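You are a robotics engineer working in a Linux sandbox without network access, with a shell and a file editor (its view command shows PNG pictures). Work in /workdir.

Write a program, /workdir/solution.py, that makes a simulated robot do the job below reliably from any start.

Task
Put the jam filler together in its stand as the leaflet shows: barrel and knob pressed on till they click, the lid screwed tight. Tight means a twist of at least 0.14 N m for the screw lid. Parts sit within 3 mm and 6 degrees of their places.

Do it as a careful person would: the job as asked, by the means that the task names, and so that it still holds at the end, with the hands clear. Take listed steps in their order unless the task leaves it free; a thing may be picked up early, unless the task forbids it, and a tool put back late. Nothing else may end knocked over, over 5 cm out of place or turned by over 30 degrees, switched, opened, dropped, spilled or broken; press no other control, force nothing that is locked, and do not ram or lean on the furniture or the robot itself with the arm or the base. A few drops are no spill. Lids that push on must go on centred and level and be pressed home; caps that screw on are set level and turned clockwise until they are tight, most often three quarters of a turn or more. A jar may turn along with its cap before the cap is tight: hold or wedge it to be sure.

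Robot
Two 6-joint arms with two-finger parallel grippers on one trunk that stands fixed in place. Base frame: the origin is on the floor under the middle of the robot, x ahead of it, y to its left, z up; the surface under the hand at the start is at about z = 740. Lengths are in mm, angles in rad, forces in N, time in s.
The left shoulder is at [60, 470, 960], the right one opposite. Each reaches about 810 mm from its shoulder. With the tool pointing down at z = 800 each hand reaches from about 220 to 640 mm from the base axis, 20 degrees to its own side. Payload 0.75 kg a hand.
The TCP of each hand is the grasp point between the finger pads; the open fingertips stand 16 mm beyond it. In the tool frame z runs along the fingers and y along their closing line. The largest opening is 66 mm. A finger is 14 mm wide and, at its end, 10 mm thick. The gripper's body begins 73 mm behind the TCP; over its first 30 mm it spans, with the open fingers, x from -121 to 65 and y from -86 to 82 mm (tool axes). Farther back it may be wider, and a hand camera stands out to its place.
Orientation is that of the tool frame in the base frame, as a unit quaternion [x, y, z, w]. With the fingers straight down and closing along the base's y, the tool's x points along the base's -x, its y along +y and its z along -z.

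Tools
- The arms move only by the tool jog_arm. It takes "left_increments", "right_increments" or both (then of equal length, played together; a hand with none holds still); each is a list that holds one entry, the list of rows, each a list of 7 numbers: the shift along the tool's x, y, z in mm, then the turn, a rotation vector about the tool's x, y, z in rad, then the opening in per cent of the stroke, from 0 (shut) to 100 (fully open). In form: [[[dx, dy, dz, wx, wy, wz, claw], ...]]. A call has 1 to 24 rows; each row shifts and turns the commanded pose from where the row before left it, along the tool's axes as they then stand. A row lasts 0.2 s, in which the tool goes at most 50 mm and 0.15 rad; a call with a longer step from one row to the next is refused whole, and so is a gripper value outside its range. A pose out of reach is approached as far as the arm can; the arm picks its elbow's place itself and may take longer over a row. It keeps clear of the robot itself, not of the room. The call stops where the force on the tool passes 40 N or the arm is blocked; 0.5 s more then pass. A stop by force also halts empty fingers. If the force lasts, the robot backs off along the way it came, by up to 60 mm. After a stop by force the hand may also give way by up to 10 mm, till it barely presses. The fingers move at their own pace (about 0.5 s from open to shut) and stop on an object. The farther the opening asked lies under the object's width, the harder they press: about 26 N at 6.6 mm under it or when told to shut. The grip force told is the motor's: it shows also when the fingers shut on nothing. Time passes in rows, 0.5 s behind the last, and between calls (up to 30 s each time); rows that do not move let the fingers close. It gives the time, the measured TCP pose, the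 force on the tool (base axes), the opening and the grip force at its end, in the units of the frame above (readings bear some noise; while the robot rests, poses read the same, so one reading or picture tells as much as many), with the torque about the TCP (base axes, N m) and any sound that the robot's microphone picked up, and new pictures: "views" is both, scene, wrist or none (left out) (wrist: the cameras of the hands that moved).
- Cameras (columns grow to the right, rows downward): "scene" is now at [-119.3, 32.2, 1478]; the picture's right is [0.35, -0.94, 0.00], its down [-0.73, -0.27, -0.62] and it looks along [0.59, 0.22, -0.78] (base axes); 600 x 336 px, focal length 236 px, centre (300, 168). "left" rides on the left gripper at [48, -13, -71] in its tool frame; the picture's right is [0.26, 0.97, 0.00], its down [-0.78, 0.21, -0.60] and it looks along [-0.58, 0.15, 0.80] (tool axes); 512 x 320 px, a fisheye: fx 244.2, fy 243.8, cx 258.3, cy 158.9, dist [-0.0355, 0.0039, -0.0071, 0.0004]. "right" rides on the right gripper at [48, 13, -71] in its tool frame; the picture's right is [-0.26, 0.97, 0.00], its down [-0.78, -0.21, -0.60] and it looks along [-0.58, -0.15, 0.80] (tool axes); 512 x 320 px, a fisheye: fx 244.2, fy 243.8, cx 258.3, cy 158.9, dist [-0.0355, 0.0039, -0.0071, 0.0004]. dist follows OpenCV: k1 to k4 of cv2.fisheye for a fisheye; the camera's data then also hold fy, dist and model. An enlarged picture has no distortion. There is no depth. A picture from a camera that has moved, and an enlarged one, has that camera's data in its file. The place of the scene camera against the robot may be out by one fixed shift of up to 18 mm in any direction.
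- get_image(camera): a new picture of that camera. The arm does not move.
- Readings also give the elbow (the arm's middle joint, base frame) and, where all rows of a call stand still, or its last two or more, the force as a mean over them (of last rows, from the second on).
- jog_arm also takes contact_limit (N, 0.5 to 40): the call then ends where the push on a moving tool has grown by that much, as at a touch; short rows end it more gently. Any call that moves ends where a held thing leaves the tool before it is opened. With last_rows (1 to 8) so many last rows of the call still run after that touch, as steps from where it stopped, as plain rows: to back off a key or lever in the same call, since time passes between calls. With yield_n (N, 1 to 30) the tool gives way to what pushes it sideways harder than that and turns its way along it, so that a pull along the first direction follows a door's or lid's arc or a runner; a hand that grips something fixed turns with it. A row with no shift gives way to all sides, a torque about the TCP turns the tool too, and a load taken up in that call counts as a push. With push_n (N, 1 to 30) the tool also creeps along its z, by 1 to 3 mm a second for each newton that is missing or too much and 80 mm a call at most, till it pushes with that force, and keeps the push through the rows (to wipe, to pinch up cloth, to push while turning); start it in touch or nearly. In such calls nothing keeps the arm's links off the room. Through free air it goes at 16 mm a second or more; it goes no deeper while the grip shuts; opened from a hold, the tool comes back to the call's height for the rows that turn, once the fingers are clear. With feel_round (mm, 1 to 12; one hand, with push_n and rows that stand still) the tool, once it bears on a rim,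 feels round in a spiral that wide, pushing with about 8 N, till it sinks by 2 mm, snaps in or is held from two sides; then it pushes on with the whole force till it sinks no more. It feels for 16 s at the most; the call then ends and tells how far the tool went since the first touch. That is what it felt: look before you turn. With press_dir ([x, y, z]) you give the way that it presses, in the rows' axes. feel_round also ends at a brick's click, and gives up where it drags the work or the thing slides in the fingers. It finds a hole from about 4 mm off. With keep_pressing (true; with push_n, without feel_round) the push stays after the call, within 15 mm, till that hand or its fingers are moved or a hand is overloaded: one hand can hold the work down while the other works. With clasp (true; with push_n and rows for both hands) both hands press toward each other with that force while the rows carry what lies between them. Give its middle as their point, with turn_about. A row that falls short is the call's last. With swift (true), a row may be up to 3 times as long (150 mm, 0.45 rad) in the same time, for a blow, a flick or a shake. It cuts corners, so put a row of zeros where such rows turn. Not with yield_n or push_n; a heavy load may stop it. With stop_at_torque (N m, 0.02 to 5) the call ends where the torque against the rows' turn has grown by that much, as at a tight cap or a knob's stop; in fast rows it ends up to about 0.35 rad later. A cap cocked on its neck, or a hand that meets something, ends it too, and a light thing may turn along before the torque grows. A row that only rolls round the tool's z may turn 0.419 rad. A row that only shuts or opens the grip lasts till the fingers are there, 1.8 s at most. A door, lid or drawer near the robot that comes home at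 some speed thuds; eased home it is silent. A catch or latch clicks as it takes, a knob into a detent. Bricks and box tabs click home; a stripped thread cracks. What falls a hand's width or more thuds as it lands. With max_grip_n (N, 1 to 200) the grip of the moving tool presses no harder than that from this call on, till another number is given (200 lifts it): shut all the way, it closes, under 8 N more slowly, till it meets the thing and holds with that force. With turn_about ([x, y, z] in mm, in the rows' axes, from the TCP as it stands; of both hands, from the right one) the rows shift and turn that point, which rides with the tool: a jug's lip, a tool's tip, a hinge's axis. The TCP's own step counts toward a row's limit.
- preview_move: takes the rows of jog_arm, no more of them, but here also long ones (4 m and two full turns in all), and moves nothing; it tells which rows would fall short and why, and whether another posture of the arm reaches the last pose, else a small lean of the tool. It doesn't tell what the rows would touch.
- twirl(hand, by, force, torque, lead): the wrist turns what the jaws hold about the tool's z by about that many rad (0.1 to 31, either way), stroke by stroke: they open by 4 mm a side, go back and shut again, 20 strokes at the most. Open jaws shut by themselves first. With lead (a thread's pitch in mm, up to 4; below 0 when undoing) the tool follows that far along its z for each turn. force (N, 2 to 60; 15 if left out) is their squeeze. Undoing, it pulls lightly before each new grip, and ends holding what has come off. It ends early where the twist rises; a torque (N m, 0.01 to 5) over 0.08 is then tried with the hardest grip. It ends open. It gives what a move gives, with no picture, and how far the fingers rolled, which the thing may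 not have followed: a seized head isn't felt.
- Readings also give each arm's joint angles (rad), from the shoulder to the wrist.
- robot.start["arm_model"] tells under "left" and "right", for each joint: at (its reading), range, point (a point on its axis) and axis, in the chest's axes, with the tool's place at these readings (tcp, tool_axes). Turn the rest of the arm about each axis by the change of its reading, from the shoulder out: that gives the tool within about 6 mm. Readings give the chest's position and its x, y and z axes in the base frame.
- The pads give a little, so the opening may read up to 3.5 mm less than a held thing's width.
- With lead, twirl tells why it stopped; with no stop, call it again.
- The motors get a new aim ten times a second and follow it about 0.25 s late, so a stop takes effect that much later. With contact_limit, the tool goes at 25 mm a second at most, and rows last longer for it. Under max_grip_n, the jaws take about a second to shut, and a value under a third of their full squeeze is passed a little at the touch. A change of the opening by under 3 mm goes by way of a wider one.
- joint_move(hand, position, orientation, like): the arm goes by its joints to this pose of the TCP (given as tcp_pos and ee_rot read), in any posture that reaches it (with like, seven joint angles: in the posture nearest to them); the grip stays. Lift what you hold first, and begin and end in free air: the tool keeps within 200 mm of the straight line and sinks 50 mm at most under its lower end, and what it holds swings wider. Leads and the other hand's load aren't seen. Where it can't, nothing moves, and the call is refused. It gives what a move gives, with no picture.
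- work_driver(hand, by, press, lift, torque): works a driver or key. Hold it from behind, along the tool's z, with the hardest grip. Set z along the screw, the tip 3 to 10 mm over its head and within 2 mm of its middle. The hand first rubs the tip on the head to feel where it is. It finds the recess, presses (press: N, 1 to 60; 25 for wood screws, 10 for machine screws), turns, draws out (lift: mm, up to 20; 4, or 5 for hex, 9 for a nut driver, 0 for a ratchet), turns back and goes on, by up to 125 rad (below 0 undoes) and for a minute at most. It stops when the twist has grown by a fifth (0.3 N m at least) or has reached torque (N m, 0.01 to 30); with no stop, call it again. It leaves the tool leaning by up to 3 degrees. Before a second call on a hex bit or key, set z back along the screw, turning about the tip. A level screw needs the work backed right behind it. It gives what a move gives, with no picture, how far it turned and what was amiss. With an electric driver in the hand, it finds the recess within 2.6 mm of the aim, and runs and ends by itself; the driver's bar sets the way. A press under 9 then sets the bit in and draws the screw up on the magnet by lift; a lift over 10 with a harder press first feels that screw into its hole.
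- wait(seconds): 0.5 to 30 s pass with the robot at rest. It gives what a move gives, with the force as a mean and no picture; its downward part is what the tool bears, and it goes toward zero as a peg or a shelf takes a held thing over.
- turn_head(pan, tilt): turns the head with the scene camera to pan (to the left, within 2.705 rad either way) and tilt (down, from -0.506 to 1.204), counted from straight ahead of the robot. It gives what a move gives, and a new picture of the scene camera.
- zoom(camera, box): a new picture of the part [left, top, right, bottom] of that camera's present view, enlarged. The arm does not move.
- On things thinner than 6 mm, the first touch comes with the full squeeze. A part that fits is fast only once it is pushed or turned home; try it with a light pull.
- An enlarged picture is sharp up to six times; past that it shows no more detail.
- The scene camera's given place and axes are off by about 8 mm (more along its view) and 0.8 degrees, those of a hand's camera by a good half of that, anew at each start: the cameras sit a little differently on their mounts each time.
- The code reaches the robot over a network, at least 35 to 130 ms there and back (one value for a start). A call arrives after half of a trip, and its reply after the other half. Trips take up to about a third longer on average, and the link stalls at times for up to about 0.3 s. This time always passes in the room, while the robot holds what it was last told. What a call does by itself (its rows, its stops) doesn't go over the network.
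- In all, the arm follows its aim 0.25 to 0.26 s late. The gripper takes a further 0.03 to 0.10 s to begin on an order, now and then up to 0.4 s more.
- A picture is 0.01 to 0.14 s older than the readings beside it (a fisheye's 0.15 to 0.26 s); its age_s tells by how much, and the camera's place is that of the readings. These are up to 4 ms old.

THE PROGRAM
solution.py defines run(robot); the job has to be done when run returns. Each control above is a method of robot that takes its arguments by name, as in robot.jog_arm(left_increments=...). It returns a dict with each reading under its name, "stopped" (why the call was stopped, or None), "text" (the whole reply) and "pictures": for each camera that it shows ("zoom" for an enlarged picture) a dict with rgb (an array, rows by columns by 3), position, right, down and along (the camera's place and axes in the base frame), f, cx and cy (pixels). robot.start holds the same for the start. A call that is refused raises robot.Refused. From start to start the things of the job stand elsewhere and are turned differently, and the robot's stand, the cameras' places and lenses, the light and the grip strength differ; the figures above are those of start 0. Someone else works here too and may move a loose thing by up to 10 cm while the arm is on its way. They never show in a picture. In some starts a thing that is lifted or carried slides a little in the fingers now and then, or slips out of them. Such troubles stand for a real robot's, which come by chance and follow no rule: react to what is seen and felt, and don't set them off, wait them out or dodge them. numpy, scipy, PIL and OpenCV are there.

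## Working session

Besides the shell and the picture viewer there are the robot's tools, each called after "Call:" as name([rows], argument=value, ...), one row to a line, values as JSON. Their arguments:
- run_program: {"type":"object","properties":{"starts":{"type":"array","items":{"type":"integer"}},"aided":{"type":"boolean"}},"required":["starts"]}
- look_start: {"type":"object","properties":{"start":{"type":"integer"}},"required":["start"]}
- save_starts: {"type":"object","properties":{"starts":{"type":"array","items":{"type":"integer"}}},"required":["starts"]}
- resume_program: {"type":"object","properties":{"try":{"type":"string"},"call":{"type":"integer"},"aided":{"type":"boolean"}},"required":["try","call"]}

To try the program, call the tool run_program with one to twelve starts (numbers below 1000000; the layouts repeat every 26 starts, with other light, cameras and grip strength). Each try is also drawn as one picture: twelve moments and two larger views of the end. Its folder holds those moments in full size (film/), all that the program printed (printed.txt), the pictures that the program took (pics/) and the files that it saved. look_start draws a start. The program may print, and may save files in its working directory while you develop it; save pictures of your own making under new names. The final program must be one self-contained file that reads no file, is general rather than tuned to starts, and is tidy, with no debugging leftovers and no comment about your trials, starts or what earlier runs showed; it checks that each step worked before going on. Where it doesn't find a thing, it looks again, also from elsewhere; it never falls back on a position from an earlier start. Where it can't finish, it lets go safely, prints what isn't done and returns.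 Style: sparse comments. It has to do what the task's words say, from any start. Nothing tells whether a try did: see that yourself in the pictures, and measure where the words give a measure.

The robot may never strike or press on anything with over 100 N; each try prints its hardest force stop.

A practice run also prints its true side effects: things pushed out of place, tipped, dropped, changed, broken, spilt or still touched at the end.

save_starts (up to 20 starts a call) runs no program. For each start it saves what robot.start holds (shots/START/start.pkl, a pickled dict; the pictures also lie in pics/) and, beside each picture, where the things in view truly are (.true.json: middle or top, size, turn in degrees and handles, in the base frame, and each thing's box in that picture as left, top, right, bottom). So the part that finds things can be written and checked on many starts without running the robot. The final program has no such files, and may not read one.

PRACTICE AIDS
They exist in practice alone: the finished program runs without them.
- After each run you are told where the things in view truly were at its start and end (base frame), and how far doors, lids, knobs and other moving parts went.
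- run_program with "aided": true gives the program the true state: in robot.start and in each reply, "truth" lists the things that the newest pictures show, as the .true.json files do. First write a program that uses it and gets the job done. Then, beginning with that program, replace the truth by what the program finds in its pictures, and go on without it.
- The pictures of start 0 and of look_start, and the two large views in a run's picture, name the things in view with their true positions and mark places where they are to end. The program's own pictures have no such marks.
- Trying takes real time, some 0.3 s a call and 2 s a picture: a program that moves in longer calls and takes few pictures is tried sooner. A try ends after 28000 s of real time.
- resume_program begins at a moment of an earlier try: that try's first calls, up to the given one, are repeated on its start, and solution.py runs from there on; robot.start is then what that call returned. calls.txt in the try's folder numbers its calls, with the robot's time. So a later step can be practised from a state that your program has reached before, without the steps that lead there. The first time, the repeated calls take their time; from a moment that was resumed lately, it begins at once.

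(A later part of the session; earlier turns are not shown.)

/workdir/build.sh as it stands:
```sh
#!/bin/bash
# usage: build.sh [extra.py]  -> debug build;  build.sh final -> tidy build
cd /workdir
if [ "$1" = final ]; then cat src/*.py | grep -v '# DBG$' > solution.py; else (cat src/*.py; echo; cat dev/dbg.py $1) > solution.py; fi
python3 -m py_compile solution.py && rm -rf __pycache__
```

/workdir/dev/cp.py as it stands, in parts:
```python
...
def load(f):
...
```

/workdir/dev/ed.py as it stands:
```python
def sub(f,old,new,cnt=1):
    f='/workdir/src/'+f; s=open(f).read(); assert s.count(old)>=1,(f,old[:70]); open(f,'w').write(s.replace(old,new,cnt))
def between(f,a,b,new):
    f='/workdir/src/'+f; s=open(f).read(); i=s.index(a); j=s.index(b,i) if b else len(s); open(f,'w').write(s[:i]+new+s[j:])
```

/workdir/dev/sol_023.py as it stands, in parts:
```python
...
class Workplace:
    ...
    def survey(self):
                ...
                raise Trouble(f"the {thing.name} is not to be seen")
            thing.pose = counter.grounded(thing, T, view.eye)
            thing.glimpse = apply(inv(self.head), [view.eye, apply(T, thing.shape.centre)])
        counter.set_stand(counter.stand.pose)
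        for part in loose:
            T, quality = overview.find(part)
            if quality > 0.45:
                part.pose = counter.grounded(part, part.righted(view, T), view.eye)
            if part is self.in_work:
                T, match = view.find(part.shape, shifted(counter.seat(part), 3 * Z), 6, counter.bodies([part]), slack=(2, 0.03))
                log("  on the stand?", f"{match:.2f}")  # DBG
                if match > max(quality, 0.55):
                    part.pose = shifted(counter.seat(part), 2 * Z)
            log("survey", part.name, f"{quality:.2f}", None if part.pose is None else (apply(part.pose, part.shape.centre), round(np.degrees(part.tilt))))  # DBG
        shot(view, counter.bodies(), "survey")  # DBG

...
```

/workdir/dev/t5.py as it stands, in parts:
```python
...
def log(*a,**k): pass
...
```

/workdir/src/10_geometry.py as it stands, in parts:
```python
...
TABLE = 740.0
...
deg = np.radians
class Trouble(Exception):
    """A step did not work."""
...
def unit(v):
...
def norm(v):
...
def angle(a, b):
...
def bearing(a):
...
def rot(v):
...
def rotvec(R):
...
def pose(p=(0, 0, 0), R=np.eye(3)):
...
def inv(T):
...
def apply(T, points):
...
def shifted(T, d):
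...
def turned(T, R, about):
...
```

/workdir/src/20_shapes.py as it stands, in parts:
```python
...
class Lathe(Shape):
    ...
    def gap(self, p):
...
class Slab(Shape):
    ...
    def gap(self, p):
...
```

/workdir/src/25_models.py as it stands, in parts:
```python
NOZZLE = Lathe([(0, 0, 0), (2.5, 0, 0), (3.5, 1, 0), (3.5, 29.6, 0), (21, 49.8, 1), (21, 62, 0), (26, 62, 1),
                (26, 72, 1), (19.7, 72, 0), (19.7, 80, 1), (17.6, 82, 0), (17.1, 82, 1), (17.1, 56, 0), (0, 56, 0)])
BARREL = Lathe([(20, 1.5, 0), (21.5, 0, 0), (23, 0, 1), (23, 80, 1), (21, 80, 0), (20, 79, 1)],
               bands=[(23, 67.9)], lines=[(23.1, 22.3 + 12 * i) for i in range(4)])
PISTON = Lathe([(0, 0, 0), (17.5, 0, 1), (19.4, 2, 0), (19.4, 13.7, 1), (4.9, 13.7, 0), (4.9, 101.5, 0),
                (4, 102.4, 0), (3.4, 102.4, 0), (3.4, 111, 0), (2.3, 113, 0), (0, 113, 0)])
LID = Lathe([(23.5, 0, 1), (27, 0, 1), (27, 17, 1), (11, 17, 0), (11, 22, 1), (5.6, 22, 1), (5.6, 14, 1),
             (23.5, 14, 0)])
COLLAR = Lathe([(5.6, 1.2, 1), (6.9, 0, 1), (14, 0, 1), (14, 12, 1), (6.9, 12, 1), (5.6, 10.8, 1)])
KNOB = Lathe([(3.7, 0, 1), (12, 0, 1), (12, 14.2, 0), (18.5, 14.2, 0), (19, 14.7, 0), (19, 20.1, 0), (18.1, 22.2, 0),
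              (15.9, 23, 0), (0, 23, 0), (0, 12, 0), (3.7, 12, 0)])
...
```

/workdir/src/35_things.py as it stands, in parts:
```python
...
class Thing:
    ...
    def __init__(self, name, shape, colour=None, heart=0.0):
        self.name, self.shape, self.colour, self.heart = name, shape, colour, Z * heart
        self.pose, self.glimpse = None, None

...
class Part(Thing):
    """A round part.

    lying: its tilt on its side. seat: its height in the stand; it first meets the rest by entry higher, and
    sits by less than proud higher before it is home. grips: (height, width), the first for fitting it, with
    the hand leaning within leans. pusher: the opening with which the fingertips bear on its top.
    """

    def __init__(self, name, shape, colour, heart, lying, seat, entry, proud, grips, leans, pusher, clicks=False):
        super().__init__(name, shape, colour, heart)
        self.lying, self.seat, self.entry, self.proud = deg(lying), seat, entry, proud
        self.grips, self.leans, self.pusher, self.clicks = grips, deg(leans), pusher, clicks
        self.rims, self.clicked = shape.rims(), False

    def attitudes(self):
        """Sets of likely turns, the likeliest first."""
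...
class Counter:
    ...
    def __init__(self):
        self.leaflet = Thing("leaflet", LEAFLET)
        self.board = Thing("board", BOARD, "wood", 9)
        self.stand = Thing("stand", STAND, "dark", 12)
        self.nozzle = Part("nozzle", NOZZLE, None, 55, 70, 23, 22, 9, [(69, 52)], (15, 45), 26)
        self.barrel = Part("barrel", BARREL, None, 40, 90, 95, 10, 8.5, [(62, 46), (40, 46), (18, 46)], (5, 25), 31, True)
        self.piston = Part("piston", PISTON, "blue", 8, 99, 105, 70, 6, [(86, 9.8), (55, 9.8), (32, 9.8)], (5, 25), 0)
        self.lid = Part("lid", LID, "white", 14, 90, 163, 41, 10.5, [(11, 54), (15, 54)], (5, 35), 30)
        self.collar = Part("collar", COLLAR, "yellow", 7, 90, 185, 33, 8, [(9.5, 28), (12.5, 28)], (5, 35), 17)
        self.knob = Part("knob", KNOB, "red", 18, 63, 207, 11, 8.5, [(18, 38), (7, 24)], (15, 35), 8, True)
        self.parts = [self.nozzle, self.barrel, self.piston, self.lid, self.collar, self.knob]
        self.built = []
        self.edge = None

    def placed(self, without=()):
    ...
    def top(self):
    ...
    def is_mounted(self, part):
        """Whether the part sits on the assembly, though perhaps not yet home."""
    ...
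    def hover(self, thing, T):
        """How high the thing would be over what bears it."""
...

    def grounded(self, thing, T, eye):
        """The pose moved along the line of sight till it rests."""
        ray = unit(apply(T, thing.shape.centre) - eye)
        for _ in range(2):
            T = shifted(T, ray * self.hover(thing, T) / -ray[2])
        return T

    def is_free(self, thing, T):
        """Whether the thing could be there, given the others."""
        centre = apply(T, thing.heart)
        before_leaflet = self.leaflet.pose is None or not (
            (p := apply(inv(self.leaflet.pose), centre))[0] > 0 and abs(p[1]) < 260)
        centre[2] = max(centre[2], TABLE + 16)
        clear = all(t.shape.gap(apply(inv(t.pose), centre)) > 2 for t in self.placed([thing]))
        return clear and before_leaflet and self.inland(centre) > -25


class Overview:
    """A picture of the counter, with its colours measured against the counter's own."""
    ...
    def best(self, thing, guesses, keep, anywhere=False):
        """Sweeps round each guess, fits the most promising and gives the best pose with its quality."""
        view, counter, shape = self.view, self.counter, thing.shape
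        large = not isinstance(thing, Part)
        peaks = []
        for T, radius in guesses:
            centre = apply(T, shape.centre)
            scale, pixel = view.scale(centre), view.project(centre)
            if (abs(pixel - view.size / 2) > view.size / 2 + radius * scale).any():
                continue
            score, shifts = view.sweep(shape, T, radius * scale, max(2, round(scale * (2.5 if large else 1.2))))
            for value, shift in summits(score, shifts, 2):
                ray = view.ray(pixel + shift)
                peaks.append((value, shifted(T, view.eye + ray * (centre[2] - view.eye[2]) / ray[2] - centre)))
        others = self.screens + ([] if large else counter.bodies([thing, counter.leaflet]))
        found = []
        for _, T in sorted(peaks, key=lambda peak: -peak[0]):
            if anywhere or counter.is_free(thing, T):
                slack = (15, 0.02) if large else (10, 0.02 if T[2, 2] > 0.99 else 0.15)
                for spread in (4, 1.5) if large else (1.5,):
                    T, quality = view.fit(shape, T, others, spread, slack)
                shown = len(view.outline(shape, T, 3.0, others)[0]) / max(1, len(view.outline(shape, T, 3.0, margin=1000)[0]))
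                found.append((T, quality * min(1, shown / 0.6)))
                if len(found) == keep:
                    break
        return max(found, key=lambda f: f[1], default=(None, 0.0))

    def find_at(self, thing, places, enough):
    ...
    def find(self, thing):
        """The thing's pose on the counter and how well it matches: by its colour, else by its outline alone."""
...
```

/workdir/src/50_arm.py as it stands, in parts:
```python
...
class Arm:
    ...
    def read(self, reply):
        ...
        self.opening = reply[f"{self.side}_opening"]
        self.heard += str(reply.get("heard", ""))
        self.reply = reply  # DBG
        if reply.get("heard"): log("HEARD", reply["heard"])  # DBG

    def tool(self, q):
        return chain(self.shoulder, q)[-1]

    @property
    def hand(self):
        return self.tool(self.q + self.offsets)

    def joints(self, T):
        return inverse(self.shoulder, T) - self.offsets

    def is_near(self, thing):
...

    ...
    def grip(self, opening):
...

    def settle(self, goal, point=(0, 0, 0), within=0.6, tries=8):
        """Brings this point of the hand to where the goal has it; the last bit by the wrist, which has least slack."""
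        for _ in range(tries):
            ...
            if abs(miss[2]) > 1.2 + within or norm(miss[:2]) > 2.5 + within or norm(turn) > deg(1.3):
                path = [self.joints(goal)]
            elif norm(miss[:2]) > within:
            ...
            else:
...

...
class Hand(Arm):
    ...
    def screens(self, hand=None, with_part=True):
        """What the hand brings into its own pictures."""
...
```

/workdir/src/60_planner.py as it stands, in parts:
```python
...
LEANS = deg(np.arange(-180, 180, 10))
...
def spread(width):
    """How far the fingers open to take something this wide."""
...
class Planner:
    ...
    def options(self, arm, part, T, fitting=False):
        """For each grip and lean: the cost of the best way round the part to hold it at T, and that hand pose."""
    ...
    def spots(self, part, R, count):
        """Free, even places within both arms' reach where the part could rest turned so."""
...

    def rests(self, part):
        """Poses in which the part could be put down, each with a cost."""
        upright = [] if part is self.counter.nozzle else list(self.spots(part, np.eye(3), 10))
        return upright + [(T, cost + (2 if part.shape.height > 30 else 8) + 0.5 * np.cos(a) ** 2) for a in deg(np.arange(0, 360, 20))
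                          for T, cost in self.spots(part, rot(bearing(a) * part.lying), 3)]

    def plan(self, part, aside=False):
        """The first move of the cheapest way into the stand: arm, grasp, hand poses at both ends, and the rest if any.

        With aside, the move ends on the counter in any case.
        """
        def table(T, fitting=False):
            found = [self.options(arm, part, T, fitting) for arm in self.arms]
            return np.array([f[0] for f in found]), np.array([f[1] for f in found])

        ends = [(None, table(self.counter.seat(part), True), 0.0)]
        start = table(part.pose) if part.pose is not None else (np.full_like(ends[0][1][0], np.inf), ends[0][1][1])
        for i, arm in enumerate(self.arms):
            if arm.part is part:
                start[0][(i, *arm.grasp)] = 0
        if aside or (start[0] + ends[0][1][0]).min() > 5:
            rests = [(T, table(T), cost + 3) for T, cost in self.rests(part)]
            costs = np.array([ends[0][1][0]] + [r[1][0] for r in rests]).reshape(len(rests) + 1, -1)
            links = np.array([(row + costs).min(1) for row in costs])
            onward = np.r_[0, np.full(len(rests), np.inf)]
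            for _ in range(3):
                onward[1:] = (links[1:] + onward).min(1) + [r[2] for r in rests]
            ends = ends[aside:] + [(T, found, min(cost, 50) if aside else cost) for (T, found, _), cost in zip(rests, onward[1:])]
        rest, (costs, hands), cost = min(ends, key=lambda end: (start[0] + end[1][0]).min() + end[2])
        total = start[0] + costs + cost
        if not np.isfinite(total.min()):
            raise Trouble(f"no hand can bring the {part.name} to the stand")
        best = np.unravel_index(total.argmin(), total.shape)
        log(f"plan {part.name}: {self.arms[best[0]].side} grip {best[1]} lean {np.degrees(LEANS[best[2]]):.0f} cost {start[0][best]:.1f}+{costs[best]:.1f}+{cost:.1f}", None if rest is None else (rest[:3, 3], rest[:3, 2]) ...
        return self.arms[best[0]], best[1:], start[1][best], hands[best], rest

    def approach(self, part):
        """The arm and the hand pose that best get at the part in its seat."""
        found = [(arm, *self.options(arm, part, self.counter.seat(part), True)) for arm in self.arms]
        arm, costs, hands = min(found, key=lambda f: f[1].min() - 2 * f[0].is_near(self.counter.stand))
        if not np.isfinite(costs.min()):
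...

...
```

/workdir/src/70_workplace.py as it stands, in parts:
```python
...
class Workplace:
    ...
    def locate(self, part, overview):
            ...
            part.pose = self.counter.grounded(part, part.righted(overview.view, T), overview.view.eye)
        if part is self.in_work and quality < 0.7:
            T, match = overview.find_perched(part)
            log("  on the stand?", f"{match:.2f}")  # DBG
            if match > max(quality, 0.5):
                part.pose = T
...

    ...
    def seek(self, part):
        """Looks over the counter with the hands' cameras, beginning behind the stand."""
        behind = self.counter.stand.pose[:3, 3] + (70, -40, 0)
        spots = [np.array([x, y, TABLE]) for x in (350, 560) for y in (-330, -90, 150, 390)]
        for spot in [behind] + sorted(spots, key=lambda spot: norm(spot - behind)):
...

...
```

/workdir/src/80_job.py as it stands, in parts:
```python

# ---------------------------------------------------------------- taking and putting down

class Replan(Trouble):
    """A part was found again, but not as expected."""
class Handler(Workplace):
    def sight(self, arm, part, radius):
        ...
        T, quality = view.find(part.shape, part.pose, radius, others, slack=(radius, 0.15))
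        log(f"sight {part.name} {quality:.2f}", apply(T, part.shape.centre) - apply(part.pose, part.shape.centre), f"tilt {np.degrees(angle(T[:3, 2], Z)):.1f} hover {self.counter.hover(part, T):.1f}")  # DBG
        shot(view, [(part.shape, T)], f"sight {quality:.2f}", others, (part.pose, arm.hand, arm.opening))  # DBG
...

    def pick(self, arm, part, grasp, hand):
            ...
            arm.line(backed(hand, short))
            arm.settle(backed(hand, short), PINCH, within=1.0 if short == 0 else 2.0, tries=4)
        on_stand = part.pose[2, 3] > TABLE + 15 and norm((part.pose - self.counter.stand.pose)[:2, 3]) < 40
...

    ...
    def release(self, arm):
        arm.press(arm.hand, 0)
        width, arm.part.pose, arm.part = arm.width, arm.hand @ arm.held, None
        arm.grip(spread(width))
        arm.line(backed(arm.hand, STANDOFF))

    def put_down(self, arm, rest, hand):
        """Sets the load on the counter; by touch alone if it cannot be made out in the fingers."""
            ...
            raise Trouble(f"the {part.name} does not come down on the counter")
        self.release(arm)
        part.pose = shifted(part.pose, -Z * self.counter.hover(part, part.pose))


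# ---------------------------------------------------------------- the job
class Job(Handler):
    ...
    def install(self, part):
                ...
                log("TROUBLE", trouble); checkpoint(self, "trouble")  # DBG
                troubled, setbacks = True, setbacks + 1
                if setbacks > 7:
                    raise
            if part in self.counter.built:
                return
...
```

```bash
cd /workdir && cp -r src /tmp/src_028 && cat > /tmp/e.py <<'E'
exec(open('/workdir/dev/ed.py').read())
# settle with growing tolerance
between('50_arm.py','    def settle(','                path = [self.joints(goal)]','''    def settle(self, goal, point=(0, 0, 0), closely=0.6):
        """Brings this point of the hand to where the goal has it; the last bit by the wrist, which has least slack."""
        for within in closely * (np.arange(12) / 3).clip(1):
            hand = self.hand
            miss, turn = apply(goal, point) - apply(hand, point), rotvec(goal @ inv(hand))
            log("  settle", miss, np.degrees(turn), level=2)  # DBG
            if abs(miss[2]) > 0.8 + 2 * within or norm(miss[:2]) > 2.5 + within or norm(turn) > deg(0.9 + 0.6 * within):
''')
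sub('80_job.py','PINCH, within=1.0 if short == 0 else 2.0, tries=4)','PINCH, 1.5 if short else 0.9)')

# parts: tipping, ghosts, core
sub('35_things.py','self.pose, self.glimpse = None, None','self.pose, self.glimpse, self.doubted = None, None, []\n        self.core = self.heart[None]')
sub('35_things.py','''    lying: its tilt on its side. seat: its height in the stand; it first meets the rest by entry higher, and
    sits by less than proud higher before it is home. grips: (height, width), the first for fitting it, with
    the hand leaning within leans. pusher: the opening with which the fingertips bear on its top.
''','''    lying: its tilt on its side, then any from which it safely tips into that. seat: its height in the stand;
    it first meets the rest by entry higher, and sits by less than proud higher before it is home.
    grips: (height, width), the first for fitting it, with the hand leaning within leans.
    pusher: the opening with which the fingertips bear on its top.
''')
sub('35_things.py','''        self.lying, self.seat, self.entry, self.proud = deg(lying), seat, entry, proud
''','''        self.lying, *self.tipping = deg(lying)
        self.seat, self.entry, self.proud = seat, entry, proud
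''')
sub('35_things.py','''        self.rims, self.clicked = shape.rims(), False
''','''        self.rims, self.clicked = shape.rims(), False
        self.core = (0.5 * self.rims[::5]).clip(-99, 99) * (1, 1, 0) + self.rims[::5, 2:].clip(5, shape.height - 5) * Z
''')
sub('35_things.py','(0.5 * self.rims[::5]).clip(-99, 99) * (1, 1, 0) + self.rims[::5, 2:].clip(5, shape.height - 5) * Z','np.c_[self.rims[::5, :2] / 2, self.rims[::5, 2].clip(5, shape.height - 5)]')
between('35_things.py','        self.nozzle = Part(','        self.parts = [','''        self.nozzle = Part("nozzle", NOZZLE, None, 55, [70, 98], 23, 22, 9, [(69, 52), (17, 7)], (15, 45), 26)
        self.barrel = Part("barrel", BARREL, None, 40, [90], 95, 10, 8.5, [(62, 46), (40, 46), (18, 46)], (5, 25), 31, True)
        self.piston = Part("piston", PISTON, "blue", 8, [99], 105, 70, 6, [(86, 9.8), (55, 9.8), (32, 9.8)], (5, 25), 0)
        self.lid = Part("lid", LID, "white", 14, [90], 163, 41, 10.5, [(11, 54), (15, 54)], (5, 35), 30)
        self.collar = Part("collar", COLLAR, "yellow", 7, [90], 185, 33, 8, [(9.5, 28), (12.5, 28)], (5, 35), 17)
        self.knob = Part("knob", KNOB, "red", 18, [63, 82], 207, 11, 8.5, [(18, 38), (7, 24)], (15, 35), 8, True)
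''')
sub('35_things.py','''    @property
    def tilt(self):''','''    def rocked(self, T, tilt):
        """The pose turned to that tilt about its lowest point."""
        rims = apply(T, self.rims)
        return turned(T, rot(unit(np.cross(Z, T[:3, 2])) * (tilt - angle(T[:3, 2], Z))), rims[rims[:, 2].argmin()])

    @property
    def tilt(self):''')
sub('35_things.py','''        centre[2] = max(centre[2], TABLE + 16)
        clear = all(t.shape.gap(apply(inv(t.pose), centre)) > 2 for t in self.placed([thing]))
''','''        core = np.maximum(np.vstack([centre, apply(T, thing.core)]), (-np.inf, -np.inf, TABLE + 13))
        clear = all(t.shape.gap(apply(inv(t.pose), core)).min() > 0 for t in self.placed([thing]))
''')
sub('35_things.py','''                found.append((T, quality * min(1, shown / 0.6)))
''','''                doubts = sum(norm(apply(T, shape.centre) - place) < 15 for place in thing.doubted)
                doubts += not (anywhere or counter.is_free(thing, T))
                found.append((T, quality * min(1, shown / 0.6) - 0.2 * doubts))
''')
sub('70_workplace.py','''        if part is self.in_work and quality < 0.7:''','''        if part is self.in_work:''')
sub('70_workplace.py','if match > max(quality, 0.5):','if match > max(quality - 0.15, 0.5):')
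sub('70_workplace.py','''        behind = self.counter.stand.pose[:3, 3] + (70, -40, 0)
''','''        part.doubted, behind = [], self.counter.stand.pose[:3, 3] + (70, -40, 0)
''')
sub('80_job.py','''                troubled, setbacks = True, setbacks + 1
''','''                troubled, setbacks = True, setbacks + 1
                if part.pose is not None:
                    part.doubted.append(apply(part.pose, part.shape.centre))
''')
E
python3 /tmp/e.py; cat dev/t5.py dev/lib.py
```

```text
exec(open('/workdir/dev/lib.py').read())
sys.path.insert(0,'/workdir/dev'); from layouts import layout,NAMES
def log(*a,**k): pass
for a in sys.argv[1:]:
    if '_' in a:
        s=int(a.split('_')[1]); p,cam,_,_=pickle.load(open(f"runs/{a.replace('_','_start')}/s001.pkl",'rb')); v=View(p,cam)
    else: s=int(a); v=View(head(s)[0])
    t=layout(s%26); c=Counter(); o=Overview(v,c); t0=time.time()
    c.edge=o.front_edge(); c.leaflet.pose,q=o.find_leaflet()
    line=f'{a} e{c.edge[1]} lf{q:.2f} '; base=None
    for th in (c.board,c.stand,c.knob,c.collar,c.piston,c.lid,c.nozzle,c.barrel):
        T,q=o.find(th)
        if T is None: line+=f'{th.name} NONE '; continue
        th.pose=c.grounded(th,T,v.eye); tr=t[NAMES[th.name]]
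        cen=apply(th.pose,th.shape.centre if th.name!='stand' else (0,12,0)); e=cen[:2]-tr['centre'][:2]
        if base is None: base=e
        e=norm(e-base); tilt=np.degrees(angle(T[:3,2],Z))
        bad=e>13 or abs(tilt-tr['tilt'])>12
        if th.name=='stand': bad|=abs((np.degrees(np.arctan2(T[1,0],T[0,0]))-tr['yaw']+180)%360-180)>4
        if bad or q<0.62: line+=f"{th.name[:2]}{q:.2f}"+(f"[e{e:.0f} t{tilt:.0f}/{tr['tilt']:.0f}]!! " if bad else ' ')
    print(line,f'{time.time()-t0:.0f}s',flush=True)
import glob,pickle,json,sys,time
from PIL import Image
for _f in sorted(glob.glob('/workdir/src/*.py')): exec(compile(open(_f).read(),_f,'exec'))
np.set_printoptions(precision=2,suppress=True,linewidth=170)
def loadpic(f):
    p={k:(np.array(v) if isinstance(v,list) else v) for k,v in json.load(open(f.replace('.png','.json'))).items()}
    p['rgb']=np.array(Image.open(f).convert('RGB')); return p
def draw(v,items,k=1,text=None,others=(),flip=False):
    im=cv2.resize(v.rgb.astype(np.uint8),None,fx=k,fy=k,interpolation=cv2.INTER_CUBIC)
    for s,T in items:
        P,px,n,l=v.outline(s,T,max(1.3,s.reach/35),others)
        if len(P)==0: continue
        o,w=v.nearest_edges(px,n,l,1.2,1.0)
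        for p,ww in zip(px,w): cv2.circle(im,tuple(np.round(((p+0.5)*k-0.5)*16).astype(int)),14,(0,255,0) if ww>0.3 else (255,0,255),-1,cv2.LINE_AA,4)
    if flip: im=np.ascontiguousarray(im[::-1,::-1])
    if text: cv2.putText(im,text,(3,14),0,0.5,(255,255,0),1,cv2.LINE_AA)
    return im
def sheet(ims,nc,out='/tmp/a.png',size=None):
    if size: ims=[cv2.resize(i,(size,int(size*i.shape[0]/i.shape[1])),interpolation=cv2.INTER_AREA) for i in ims]
    h=max(i.shape[0] for i in ims); w=max(i.shape[1] for i in ims); nr=(len(ims)+nc-1)//nc
    W=np.zeros((h*nr,w*nc,3),np.uint8)
    for k,i in enumerate(ims): W[h*(k//nc):h*(k//nc)+i.shape[0],w*(k%nc):w*(k%nc)+i.shape[1]]=i
    Image.fromarray(W).save(out)
def mosaic(tiles):
    rgb=np.vstack([np.hstack([t['rgb'] for t in tiles[3*j:3*j+3]]) for j in range(len(tiles)//3)])
    return dict(tiles[0],rgb=rgb)
def head(s):
    f=glob.glob(f'/workdir/runs/01[23]_start{s}/head.pkl')[0]
    p,tiles,tr,_=pickle.load(open(f,'rb')); tr=[t for c in ('scene','left','right') for t in json.load(open(f'/workdir/shots/{s}/pics/000_{c}.true.json'))['things']]+tr+(_ or [])
    return mosaic(tiles),{t['name']:t for t in tr},p
HEADS=[s for s in range(26) if s not in (15,24)]
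```

```bash
cd /workdir && cat > /tmp/e.py <<'E'
exec(open('/workdir/dev/ed.py').read())
sub('35_things.py','''                doubts = sum(norm(apply(T, shape.centre) - place) < 15 for place in thing.doubted)
                doubts += not (anywhere or counter.is_free(thing, T))
''','''                rest = T if anywhere else counter.grounded(thing, T, view.eye)
                doubts = sum(norm(apply(rest, shape.centre) - place) < 15 for place in thing.doubted)
                doubts += not (anywhere or counter.is_free(thing, rest))
''')
between('60_planner.py','    def rests(self, part):','    def approach(','''    def rests(self, part):
        """Poses in which the part could rest on the counter, each with a cost."""
        upright = [] if part is self.counter.nozzle else list(self.spots(part, np.eye(3), 10))
        return upright + [(T, cost + (2 if part.shape.height > 30 else 8) + 0.5 * np.cos(a) ** 2) for a in deg(np.arange(0, 360, 20))
                          for T, cost in self.spots(part, rot(bearing(a) * part.lying), 3)]

    def plan(self, part, aside=False):
        """The first move of the cheapest way into the stand: arm, grasp, hand poses at both ends, and the part's
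        pose if the move ends on the counter. With aside, it does so in any case.
        """
        def table(T, fitting=False):
            found = [self.options(arm, part, T, fitting) for arm in self.arms]
            return np.array([f[0] for f in found]), np.array([f[1] for f in found])

        def total(end):
            return start[0] + end[1][0] + end[2]

        seat = table(self.counter.seat(part), True)
        ends = [(None, seat, 0.0)]
        start = table(part.pose) if part.pose is not None else (np.full_like(seat[0], np.inf), seat[1])
        for i, arm in enumerate(self.arms):
            if arm.part is part:
                start[0][(i, *arm.grasp)] = 0
        if aside or total(ends[0]).min() > 5:
            rests = [(T, table(T), cost + 3) for T, cost in self.rests(part)]
            costs = np.array([seat[0]] + [r[1][0] for r in rests]).reshape(len(rests) + 1, -1)
            links = np.array([(row + costs).min(1) for row in costs])
            onward = np.r_[0, np.full(len(rests), np.inf)]
            for _ in range(3):
                onward[1:] = (links[1:] + onward).min(1) + [r[2] for r in rests]
            ends = ends[aside:] + [(T, found, min(cost, 50) if aside else cost) for (T, found, _), cost in zip(rests, onward[1:])]
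            if np.isinf(start[0][..., abs(LEANS) < deg(115)]).all() or min((total(end).min() for end in ends), default=99) > 20:
                tipped = [(part.rocked(T, tilt), cost + 1) for T, _, cost in ends for tilt in part.tipping
                          if T is not None and T[2, 2] < 0.9 and np.isfinite(cost)]
                ends += [(T, table(T), cost) for T, cost in tipped]
        end = min(ends, key=lambda end: total(end).min(), default=None)
        if end is None or np.isinf(total(end).min()):
            raise Trouble(f"no hand can bring the {part.name} to the stand")
        best = np.unravel_index(total(end).argmin(), start[0].shape)
        log(f"plan {part.name}: {self.arms[best[0]].side} grip {best[1]} lean {np.degrees(LEANS[best[2]]):.0f} cost {start[0][best]:.1f}+{end[1][0][best]:.1f}+{end[2]:.1f}", None if end[0] is None else (end[0][:3, 3], end[0][:3, 2]))  # DBG
        return self.arms[best[0]], best[1:], start[1][best], end[1][1][best], end[0]

''')
sub('80_job.py','''        width, arm.part.pose, arm.part = arm.width, arm.hand @ arm.held, None
        arm.grip(spread(width))
''','''        width, arm.part.pose, arm.part = arm.width, arm.hand @ arm.held, None
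        arm.grip(width + 4)
        self.robot.wait(seconds=1)
        arm.grip(spread(width))
''')
sub('80_job.py','''        self.release(arm)
        part.pose = shifted(part.pose''','''        self.release(arm)
        if part.tilt > deg(45):
            part.pose = part.rocked(part.pose, part.lying)
        part.pose = shifted(part.pose''')
sub('80_job.py','''        log(f"sight {part.name} {quality:.2f}",''','''        if quality < 0.66 and not self.counter.is_mounted(part):
            log(f"sight first {quality:.2f}")  # DBG
            places = [(apply(part.pose, part.heart), radius + 15)]
            other, match = Overview(view, self.counter, arm.screens()).find_at(part, places, 0.7, anew=True)
            if match > quality + 0.04:
                T, quality = view.find(part.shape, other, 3, others, slack=(radius, 0.15))
        log(f"sight {part.name} {quality:.2f}",''')
sub('80_job.py',', anew=True)',')')
E
python3 /tmp/e.py; cat > /tmp/p.py <<'E'
exec(open('/workdir/dev/cp.py').read())
for f in ('028_start0/cp076*','028_start15/cp074*','028_start18/cp072*',sorted(glob.glob('runs/024_start8/cp*trouble*'))[-1][5:]):
    job,_=load(f); c=job.counter; p=c.nozzle; pl=job.planner; pl.failed=[]
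    if p.pose is None or p.tilt<2: p.pose=pose((273.6,54.8,822),rot(X*np.pi))
    for a in job.arms: a.part=None
    print(f,p.pose[:3,3],np.degrees(p.tilt)); t0=time.time()
    try:
        for i in range(5):
            *_,rest=pl.plan(p)
            if rest is None: break
            p.pose=p.rocked(rest,p.lying); print('     hover',c.hover(p,rest),c.hover(p,p.pose),time.time()-t0)
    except Trouble as e: print(e)
E
OMP_NUM_THREADS=1 python3 /tmp/p.py
```

```text
028_start0/cp076* [595.5 304.9 822.1] 179.63202818218747
 plan nozzle: left grip 1 lean -110 cost 2.8+1.8+12.1 (array([495.2,  98.6, 783.4]), array([-0.9, -0.5, -0.1]))
     hover -1.391731009588284 -4.811932442837701 3.712467670440674
 plan nozzle: right grip 0 lean 30 cost 2.9+3.3+0.0 None
028_start15/cp074* [378.9 279.5 831.1] 179.77521952566156
 plan nozzle: left grip 1 lean 130 cost 2.7+2.8+11.4 (array([ 343.2, -121.6,  774.3]), array([ 0.6, -0.8, -0.1]))
     hover -1.391731009588284 -4.811932442837815 4.261666536331177
 plan nozzle: right grip 0 lean 40 cost 1.5+3.7+0.0 None
028_start18/cp072* [619.2 141.6 822.9] 176.65032161308142
 plan nozzle: left grip 1 lean -120 cost 2.8+1.5+12.0 (array([362. ,  17.2, 774.4]), array([ 0. , -1. , -0.1]))
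     hover -1.3917310095883977 -4.811932442837815 5.114572525024414
 plan nozzle: right grip 0 lean 40 cost 1.8+3.7+0.0 None
024_start8/cp129_trouble.pkl [273.4  55.4 822.3] 179.1104894593784
 plan nozzle: left grip 1 lean 140 cost 2.3+1.4+11.9 (array([422. ,  -6.8, 774.4]), array([ 0. , -1. , -0.1]))
     hover -1.3917310095883977 -4.811932442837815 5.201018810272217
 plan nozzle: right grip 0 lean 40 cost 1.6+3.8+0.0 None
```

```bash
cd /workdir && cat > /tmp/e.py <<'E'
exec(open('/workdir/dev/ed.py').read())
between('35_things.py','    def rocked(self, T, tilt):','    @property\n    def tilt','')
sub('35_things.py','''    def grounded(self, thing, T, eye):''','''    def rocked(self, part, T, tilt):
        """The pose brought to that tilt, and down on what bears it."""
        T = turned(T, rot(unit(np.cross(Z, T[:3, 2])) * (tilt - angle(T[:3, 2], Z))), apply(T, part.heart))
        return shifted(T, -Z * self.hover(part, T))

    def grounded(self, thing, T, eye):''')
sub('60_planner.py','part.rocked(T, tilt)','self.counter.rocked(part, T, tilt)')
between('80_job.py','        if part.tilt > deg(45):','\n\n# ------','''        part.pose = self.counter.rocked(part, part.pose, part.lying if part.tilt > deg(45) else 0)
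''')
E
python3 /tmp/e.py; sed -i 's/p.rocked(rest,p.lying)/c.rocked(p,rest,p.lying)/' /tmp/p.py; OMP_NUM_THREADS=1 python3 /tmp/p.py; ./build.sh; (OMP_NUM_THREADS=1 python3 dev/t5.py 0 1 2 3 4 5 6 7 8 9 10 11 > /tmp/o1 & OMP_NUM_THREADS=1 python3 dev/t5.py 12 13 14 028_15 16 17 18 19 20 21 22 23 25 > /tmp/o2; wait; cat /tmp/o1 /tmp/o2)
```

```text
028_start0/cp076* [595.5 304.9 822.1] 179.63202818218747
 plan nozzle: left grip 1 lean -110 cost 2.8+1.8+12.1 (array([505.8, 104.7, 784.8]), array([-0.9, -0.5, -0.1]))
     hover 0.0 0.0 3.8175017833709717
 plan nozzle: right grip 0 lean 30 cost 2.7+3.3+0.0 None
028_start15/cp074* [378.9 279.5 831.1] 179.77521952566156
 plan nozzle: left grip 1 lean 130 cost 2.7+2.1+11.2 (array([ 326.2, -123.3,  775.8]), array([ 0.9, -0.5, -0.1]))
     hover 0.0 0.0 4.719987154006958
 plan nozzle: right grip 0 lean 40 cost 1.4+3.7+0.0 None
028_start18/cp072* [619.2 141.6 822.9] 176.65032161308142
 plan nozzle: left grip 1 lean -120 cost 2.8+1.5+12.0 (array([362. ,  29.3, 775.8]), array([ 0. , -1. , -0.1]))
     hover 0.0 0.0 5.397336483001709
 plan nozzle: right grip 0 lean 40 cost 1.8+3.7+0.0 None
024_start8/cp129_trouble.pkl [273.4  55.4 822.3] 179.1104894593784
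 plan nozzle: left grip 1 lean 140 cost 2.3+1.4+11.9 (array([422. ,   5.3, 775.8]), array([ 0. , -1. , -0.1]))
     hover 0.0 0.0 6.481663703918457
 plan nozzle: right grip 0 lean 40 cost 1.6+3.8+0.0 None
0 e319 lf0.78  22s
1 e259 lf0.85  18s
2 e251 lf0.85  19s
3 e251 lf0.85  15s
4 e341 lf0.70  17s
5 e251 lf0.75 pi0.58  18s
6 e251 lf0.77 st0.82[e15 t1/0]!!  43s
7 e243 lf0.83 ba0.60  33s
8 e247 lf0.91  22s
9 e241 lf0.92  24s
10 e243 lf0.94  22s
11 e261 lf0.75  23s
12 e237 lf0.85  21s
13 e239 lf0.87  16s
14 e285 lf0.63  20s
028_15 e249 lf0.77  20s
16 e313 lf0.67  18s
17 e295 lf0.68  21s
18 e243 lf0.78 kn0.92[e5 t15/61]!!  20s
19 e255 lf0.80  17s
20 e247 lf0.92  23s
21 e267 lf0.83  23s
22 e305 lf0.81  29s
23 e275 lf0.78  25s
25 e325 lf0.70  23s
```

Call:
run_program(starts=[0,15,18,12])

```text
start 0: the program ran to its end; ended at 848 s after 677 calls; force stops 0; side effects: none; picture: runs/029_start0/film.png
truly, at the start (base frame, mm): filler stand middle [434.0, -158.0, 782.0], turned -121.0 degrees; long nozzle middle [534.0, 315.0, 781.0], turned 104.0 degrees; piston middle [477.0, -25.0, 796.0], turned 44.0 degrees; stop collar middle [600.0, 58.0, 751.0], turned -106.0 degrees; barrel middle [338.0, 176.0, 763.0], turned 79.0 degrees; screw lid middle [389.0, 319.0, 751.0], turned 1.0 degrees; knob middle [353.0, 69.0, 751.0], turned 69.0 degrees; drying board middle [501.0, 160.0, 777.0], turned -93.0 degrees
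truly, at the end (base frame, mm): filler stand middle [434.0, -158.0, 782.0], turned -121.0 degrees; long nozzle middle [423.0, -152.0, 804.0], turned 114.0 degrees; piston middle [423.0, -153.0, 902.0], turned 33.0 degrees; stop collar middle [422.0, -152.0, 931.0], turned -172.0 degrees; barrel middle [423.0, -152.0, 875.0], turned -148.0 degrees; screw lid middle [423.0, -152.0, 914.0], turned 12.0 degrees; knob middle [423.0, -153.0, 959.0], turned 48.0 degrees
The jam filler is put together.

start 15: the program ran to its end; ended at 602 s after 480 calls; force stops 0; side effects: none; picture: runs/029_start15/film.png
truly, at the start (base frame, mm): filler stand middle [382.0, 7.0, 782.0], turned 179.0 degrees; long nozzle middle [354.0, 206.0, 790.0], turned -72.0 degrees; piston middle [545.0, -75.0, 796.0], turned 46.0 degrees; stop collar middle [582.0, 339.0, 746.0], turned 101.0 degrees; barrel middle [461.0, 222.0, 789.0], turned 131.0 degrees; screw lid middle [306.0, 296.0, 751.0], turned -64.0 degrees; knob middle [374.0, 376.0, 760.0], turned 27.0 degrees; drying board middle [440.0, 250.0, 777.0], turned -90.0 degrees
truly, at the end (base frame, mm): filler stand middle [382.0, 7.0, 782.0], turned 179.0 degrees; long nozzle middle [383.0, 20.0, 804.0], turned -168.0 degrees; piston middle [382.0, 20.0, 902.0], turned 45.0 degrees; stop collar middle [382.0, 20.0, 931.0], turned 167.0 degrees; barrel middle [383.0, 20.0, 875.0], turned 91.0 degrees; screw lid middle [383.0, 20.0, 914.0], turned 5.0 degrees; knob middle [382.0, 20.0, 959.0], turned -88.0 degrees
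The jam filler is put together.

start 18: the program ran to its end; ended at 848 s after 642 calls; force stops 0; side effects: none; picture: runs/029_start18/film.png
truly, at the start (base frame, mm): filler stand middle [494.0, -193.0, 782.0], turned 78.0 degrees; long nozzle middle [566.0, 238.0, 781.0], turned -62.0 degrees; piston middle [530.0, 146.0, 805.0], turned -64.0 degrees; stop collar middle [428.0, 54.0, 746.0], turned -88.0 degrees; barrel middle [369.0, 387.0, 780.0], turned -176.0 degrees; screw lid middle [615.0, 341.0, 751.0], turned -108.0 degrees; knob middle [320.0, 140.0, 755.0], turned -101.0 degrees; drying board middle [440.0, 200.0, 777.0], turned -90.0 degrees; filler leaflet middle [751.0, 63.0, 873.0], turned -96.0 degrees
truly, at the end (base frame, mm): filler stand middle [494.0, -193.0, 782.0], turned 78.0 degrees; long nozzle middle [506.0, -196.0, 804.0], turned -23.0 degrees; piston middle [506.0, -195.0, 901.0], turned -132.0 degrees; stop collar middle [506.0, -196.0, 931.0], turned -129.0 degrees; barrel middle [506.0, -196.0, 875.0], turned 76.0 degrees; screw lid middle [506.0, -196.0, 914.0], turned 172.0 degrees; knob middle [506.0, -195.0, 959.0], turned -96.0 degrees
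The jam filler is put together.

start 12: the program ran to its end; ended at 856 s after 616 calls; force stops 0; side effects: none; picture: runs/029_start12/film.png
truly, at the start (base frame, mm): filler stand middle [510.0, -247.0, 782.0], turned -15.0 degrees; long nozzle middle [513.0, 299.0, 781.0], turned -117.0 degrees; piston middle [406.0, 60.0, 805.0], turned 62.0 degrees; stop collar middle [479.0, -34.0, 746.0], turned 40.0 degrees; barrel middle [607.0, 83.0, 763.0], turned -96.0 degrees; screw lid middle [425.0, 327.0, 751.0], turned -94.0 degrees; knob middle [367.0, 209.0, 760.0], turned -16.0 degrees; drying board middle [448.0, 138.0, 777.0], turned -91.0 degrees; filler leaflet middle [766.0, -22.0, 873.0], turned -91.0 degrees
truly, at the end (base frame, mm): filler stand middle [510.0, -247.0, 782.0], turned -15.0 degrees; long nozzle middle [506.0, -259.0, 804.0], turned -111.0 degrees; piston middle [506.0, -260.0, 901.0], turned 2.0 degrees; stop collar middle [506.0, -259.0, 931.0], turned 20.0 degrees; barrel middle [506.0, -259.0, 875.0], turned -158.0 degrees; screw lid middle [506.0, -259.0, 914.0], turned 138.0 degrees; knob middle [506.0, -260.0, 959.0], turned -55.0 degrees
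The jam filler is put together.
```

```bash
cd /workdir && cat dev/summ.py; python3 dev/summ.py 029; grep -v '^#' runs/029_start0/log.txt | sed -n 28,70p | cut -c1-160
```

```text
import sys,glob,re
for d in sorted(glob.glob('/workdir/runs/'+sys.argv[1]+'_start*'),key=lambda s:int(s.split('start')[1])):
    try: L=[l.strip() for l in open(d+'/log.txt') if not l.startswith('#')]
    except FileNotFoundError: print(d,'no log'); continue
    out=[]; low={}
    for i,l in enumerate(L):
        w=l.split()
        if not w: continue
        if w[0] in('sight','load','assembly','inspect','calibrate','survey'):
            m=re.search(r' (\d\.\d\d) ',l+' '); k=w[0]
            if m: low[k]=min(low.get(k,(9,''))  ,(float(m.group(1)),w[1][:3] if not w[1][0].isdigit() else ''))
        if w[0]=='plan': out.append(f"| {w[1][:3]}:{w[2][0].upper()}{w[6]}"+('' if l.endswith('None') else '>'))
        if w[0]=='HEARD':
            nxt=L[i+1].split(); out.append(f"{w[1]}@{nxt[1] if nxt[0]=='press' else nxt[0][:3]}")
        if w[0]=='inspect':
            v=[float(x) for x in re.search(r'\[(.*?)\]',l).group(1).split()]; out.append(f"i{v[2]:.1f}")
        if w[0]=='tight' and w[1]=='after': out.append(f"T{w[2]}/{w[4]}")
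        if w[0]=='tight' and w[1]=='route': out.append(f"route{float(w[2]):.0f}")
        if w[0]=='stroke': out.append(f"st{w[1][0]}{w[3]}/{w[5]}")
        if w[0] in('TROUBLE','REPLAN','SEEK','NOTE'): out.append('**'+l[:70]+'**')
        if w[0]=='Traceback': out.append('CRASH '+L[-2][:100])
        if w[0]=='DONE': out.append('DONE')
    g=[l for l in L if l.startswith('gripped')]
    print(d.split('/')[-1],'F'+(g[0].split()[-1] if g else ''),' '.join(f'{k[:3]}{v[0]}{v[1]}' for k,v in low.items()),'\n   ',' '.join(out))
029_start0 F25.6 sur0.66col cal0.75rig sig0.17fir loa0.66 ass0.62 ins0.72bar 
    | noz:L40 **TROUBLE the nozzle is not where it was** | noz:L-70> | noz:L40 i-0.3 | bar:L-90> | bar:L60> | bar:R10 snap@15 i0.4 | pis:R20 i-0.1 | lid:L20> | lid:R10 i6.3 str0/27 T131/0.33 i-0.2 | col:L60> | col:L20> | col:R10 i-1.3 | kno:R20 snap@low i-1.0 DONE
029_start12 F33.0 sur0.64bar cal0.64rig sig0.11fir loa0.68 ass0.6 ins0.66bar 
    | noz:L70> | noz:R40 i-0.2 | bar:L120> | bar:R70> **TROUBLE the barrel is not where it was** | bar:R70> | bar:R10 snap@15 i0.0 | pis:R20 i-0.5 | lid:L0> | lid:R20 i7.4 str0/27 T131/0.30 i1.3 | col:R20 i-2.0 | kno:L0> | kno:R20 snap@low i-1.6 DONE
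029_start15 F24.9 sur0.75bar cal0.55lef sig0.22fir loa0.55 ass0.61 ins0.61lid 
    | noz:L20 **REPLAN the nozzle lies otherwise than it seemed** | noz:L130> route-7 | noz:R40 i0.1 | bar:L10 snap@12 i0.8 | pis:R20 i-0.4 | lid:L20 i6.9 stl0/27 T131/0.29 i0.6 | col:L10 i-0.7 | kno:L20 snap@low i-1.0 DONE
029_start18 F28.4 sur0.68bar cal0.74lef sig0.63fir loa0.73 ass0.66 ins0.71lid 
    | noz:L60> | noz:R40 i-0.1 | bar:L0> **TROUBLE the left arm was stopped (stopped (left hand): the held thing ** | bar:L0> **TROUBLE the barrel is not properly between the fingers** | bar:L0> | bar:R10 snap@12 i-0.1 | pis:L10> | pis:R10 i1.3 | lid:L20> | lid:R10 i5.5 str0/27 T131/0.30 i-0.3 | col:R30 i-0.3 | kno:L-40> | kno:R20 snap@low i-1.3 DONE
 plan nozzle: left grip 0 lean 40 cost 0.9+4.8+0.0 None
 sight first 0.17
 sight nozzle 0.17 [15.9  1.6 -4.4] tilt 4.4 hover -4.4
 TROUBLE the nozzle is not where it was
 checkpoint trouble 63
 survey board 0.74 [513.4 155.6 726.8]
 survey stand 0.84 [ 438.3 -157.   723.1]
 survey knob 0.87 (array([355.9,  63.9, 751.6]), 0)
 survey collar 0.66 (array([597.4,  52. , 752.5]), 28)
 survey piston 0.85 (array([476.7, -28.5, 796.5]), 0)
 survey lid 0.81 (array([392.9, 309.4, 751.2]), 0)
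   on the stand? 0.33
 survey nozzle 0.77 (array([564.3, 397.7, 757.4]), 69)
 survey barrel 0.67 (array([341.8, 168.8, 763.2]), 90)
 plan nozzle: left grip 0 lean -70 cost 0.2+0.1+11.3 (array([519.9, 126.7, 752.1]), array([-0.9, -0.2,  0.3]))
 sight nozzle 0.73 [ 5.7  6.3 -1.1] tilt 69.3 hover -1.2
 sight nozzle 0.75 [-0.4  0.4  0.5] tilt 69.5 hover -0.5
 gripped 50.8 force 25.6
 load 0.78 [-1.4 -0.7 -0.6] [ 0.  -0.3 -0.5]
   lowered to -0.9 [0.7 0.3] [-4.   5.   7.5]
   press 0 -0.0 [ 0.3 -0.2] [-5.8  4.4  1.5] -0.93 0.04 
 checkpoint nozzle 105
 plan nozzle: left grip 0 lean 40 cost 1.5+4.8+0.0 None
 sight nozzle 0.69 [-0.1  1.1 -2. ] tilt 69.6 hover -2.0
 sight nozzle 0.71 [-0.1 -0.1  0.5] tilt 69.5 hover -1.6
 gripped 50.5 force 25.9
 load 0.81 [-1.8 -0.4  1.3] [0.2 0.2 0.3]
 assembly 0.76 [-2.2 -4.  -2.1] tilt 0.3
 load 0.75 [ 0.4 -0.6 -0.7] [0.4 0.1 0.3]
 assembly 0.76 [-0.   0.8  0.7] tilt 0.4
 miss [ 0.9 -1.1  0.1]
 load 0.73 [-0.6  0.3  0.4] [ 0.4 -0.5  0.6]
 assembly 0.79 [ 0.1 -0.2 -0.3] tilt 0.4
 miss [0.1 0.5 0.7]
   lowered to 1.2 [ 0.3 -0.8] [-10.3  16.4   8. ]
 checkpoint nozzle_lowered 154
   press 0 -0.1 [-0.1 -0. ] [-3.2  7.6  3.3] -0.03 -0.06 
 checkpoint nozzle 159
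 assembly 0.87 [-0.1 -0.1 -1.4] tilt 0.4
 inspect nozzle 0.74 [ 0.6  0.8 -0.3] tilt 0.3
 plan barrel: left grip 0 lean -90 cost 0.0+0.1+11.7 (array([509.4, 126.9, 771.9]), array([-1. , -0.2,  0. ]))
 sight barrel 0.77 [-0.8  3.5 -1.4] tilt 90.1 hover -1.0
 sight barrel 0.77 [-0.   0.5  0.4] tilt 90.2 hover -0.6
```

```bash
cd /workdir && grep -v '^#' runs/029_start15/log.txt | sed -n 26,48p | cut -c1-160; echo; grep -v '^#' runs/029_start12/log.txt | grep -A32 -m1 'plan barrel' | cut -c1-160; echo;  grep -v '^#' runs/029_start18/log.txt | grep -A44 -m1 'plan barrel' | grep -v -E 'survey (board|stand|knob|collar|piston|lid)' | cut -c1-220
```

```text
 checkpoint calibrated 55
 plan nozzle: left grip 0 lean 20 cost 0.3+3.0+0.0 None
 sight first 0.22
 sight nozzle 0.79 [28.5 -8.6  0.3] tilt 179.6 hover 0.2
 REPLAN the nozzle lies otherwise than it seemed
 plan nozzle: left grip 1 lean 130 cost 2.7+2.1+11.2 (array([ 326.2, -123.3,  775.8]), array([ 0.9, -0.5, -0.1]))
 sight nozzle 0.71 [2.1 0.9 4. ] tilt 179.3 hover 4.0
 sight nozzle 0.76 [-0.  -0.1 -0.6] tilt 179.0 hover 3.4
 gripped 6.0 force 24.9
   tight route -6.52773689648329
 load 0.55 [-1.9  0.6 -0.5] [ 0.6 -0.8  0.7]
   lowered to 0.7 [ 2.1 -1.1] [-1.3  4.   5.3]
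   press 0 0.1 [ 0.8 -0.6] [-0.6  1.4  0.7] -0.96 0.04 
 checkpoint nozzle 94
 plan nozzle: right grip 0 lean 40 cost 1.4+3.7+0.0 None
 sight nozzle 0.66 [-7.1  3.5 -0.5] tilt 70.1 hover -0.6
 sight nozzle 0.69 [-0.3 -0.3  0. ] tilt 70.4 hover -0.7
 gripped 50.6 force 25.2
 load 0.79 [-0.4  0.   0.1] [ 0.   0.2 -0. ]
 assembly 0.75 [ 0.3 -0.2  0.3] tilt 0.5
 load 0.77 [-0.1  0.4 -0.7] [-0.1  0.  -0. ]
 assembly 0.80 [-0.1 -0.3  0.9] tilt 0.4
 miss [-0.1 -1.3 -0.5]

 plan barrel: left grip 1 lean 120 cost 2.7+1.0+11.4 (array([315.4, -52. , 763. ]), array([ 0.9, -0.5,  0. ]))
 sight barrel 0.75 [-0.3  1.  -0.7] tilt 90.3 hover 0.3
 sight barrel 0.78 [0.8 0.  0.1] tilt 90.3 hover 0.3
 gripped 45.0 force 32.7
 load 0.78 [ 0.6  0.7 -0.8] [-0.4 -0.4  0.3]
   lowered to 1.2 [ 0.8 -1.9] [-0.4  3.5  5.4]
   press 0 -0.2 [-0.5 -0.9] [ 0.4 -1.4 -2.6] -1.02 -0.01 
 checkpoint barrel 170
 plan barrel: right grip 0 lean 70 cost 0.9+2.2+3.1 (array([302., -84., 740.]), array([0., 0., 1.]))
 sight first 0.11
 sight barrel 0.43 [-16.7 -25.1   2.9] tilt 90.8 hover 2.4
 TROUBLE the barrel is not where it was
 checkpoint trouble 176
 survey board 0.81 [444.4 135.7 755.5]
 survey stand 0.65 [ 506.5 -261.7  754.7]
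 survey knob 0.91 (array([373.3, 210.1, 760.6]), 0)
 survey collar 0.81 (array([488.6, -37.3, 746.1]), 0)
 survey piston 0.87 (array([414.2,  58.6, 805.7]), 1)
 survey lid 0.78 (array([431.9, 331.3, 751.1]), 0)
   on the stand? 0.11
 survey barrel 0.75 (array([ 316.9, -122.4,  763.6]), 91)
 plan barrel: right grip 0 lean 70 cost 1.5+2.3+3.1 (array([302., -84., 740.]), array([0., 0., 1.]))
 sight barrel 0.84 [9.8 1.6 1.9] tilt 90.0 hover 2.6
 sight barrel 0.82 [-0.   0.2  0.1] tilt 90.0 hover 2.7
 gripped 44.5 force 33.1
 load 0.85 [-0.5 -0.1 -2.2] [ 0.9 -0.1 -0.1]
   lowered to 3.8 [0.6 0.7] [-4.8 -3.3  6.2]
   press 0 -0.2 [0.4 0.1] [-1.7 -0.2 -2.7] -2.54 -0.06 
 checkpoint barrel 216
 plan barrel: right grip 0 lean 10 cost 0.0+0.1+0.0 None
 sight barrel 0.73 [-0.2 -2.3  2. ] tilt 0.2 hover 1.9
 sight barrel 0.75 [0.2 0.6 0.3] tilt 0.2 hover 2.2
 gripped 44.9 force 33.1

 plan barrel: left grip 0 lean 0 cost 0.0+0.0+3.1 (array([290.,  36., 740.]), array([0., 0., 1.]))
 sight barrel 0.70 [ 4.3  0.4 -2.3] tilt 0.7 hover -2.4
 sight barrel 0.70 [-0.4  0.6 -0.1] tilt 0.6 hover -2.5
 gripped 45.0 force 28.0
 TROUBLE the left arm was stopped (stopped (left hand): the held thing left the tool; the commanded pose is now the measured one)
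 checkpoint trouble 162
   on the stand? 0.10
 survey barrel 0.80 (array([380.9, 159.1, 789.1]), 0)
 plan barrel: left grip 0 lean 0 cost 0.0+0.0+3.1 (array([290.,  36., 740.]), array([0., 0., 1.]))
 sight barrel 0.81 [ 0.4  1.6 -3.7] tilt 0.3 hover -3.7
 sight barrel 0.84 [-0.2  0.3 -0.2] tilt 0.4 hover -3.9
 gripped 44.4 force 27.6
 TROUBLE the barrel is not properly between the fingers
 checkpoint trouble 185
   on the stand? 0.10
 survey barrel 0.78 (array([376.7, 151.6, 789.1]), 0)
 plan barrel: left grip 0 lean 0 cost 0.0+0.0+3.1 (array([290.,  36., 740.]), array([0., 0., 1.]))
 sight barrel 0.77 [ 0.3  1.5 -3.6] tilt 0.3 hover -3.6
 sight barrel 0.83 [-0.2  0.8 -0.4] tilt 0.4 hover -4.0
 gripped 44.2 force 28.4
 load 0.73 [-1.5  0.6  4.4] [ 0.3 -1.3 -0.5]
   lowered to -5.5 [ 0.5 -0.4] [-0.1  0.  13.9]
   press 0 -0.0 [ 0.  -0.1] [-2.9  4.6  3.4] -0.04 0.03 
 checkpoint barrel 229
 plan barrel: right grip 0 lean 10 cost 0.0+0.1+0.0 None
 sight barrel 0.75 [ 9.2 -1.5  0.9] tilt 0.3 hover 0.7
 sight barrel 0.80 [-0.1 -0.4  0.1] tilt 0.3 hover 0.8
 gripped 44.8 force 28.3
 load 0.83 [ 0.6  0.  -0.7] [ 0.1 -0.1  0.3]
 assembly 0.68 [ 0.1 -0.4 -0.1] tilt 0.2
 load 0.80 [ 0.2 -0.5 -0.1] [0.1 0.  0.3]
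 assembly 0.67 [-0.7 -0.5  0. ] tilt 0.2
 miss [ 0.1 -0.3 -0.4]
```

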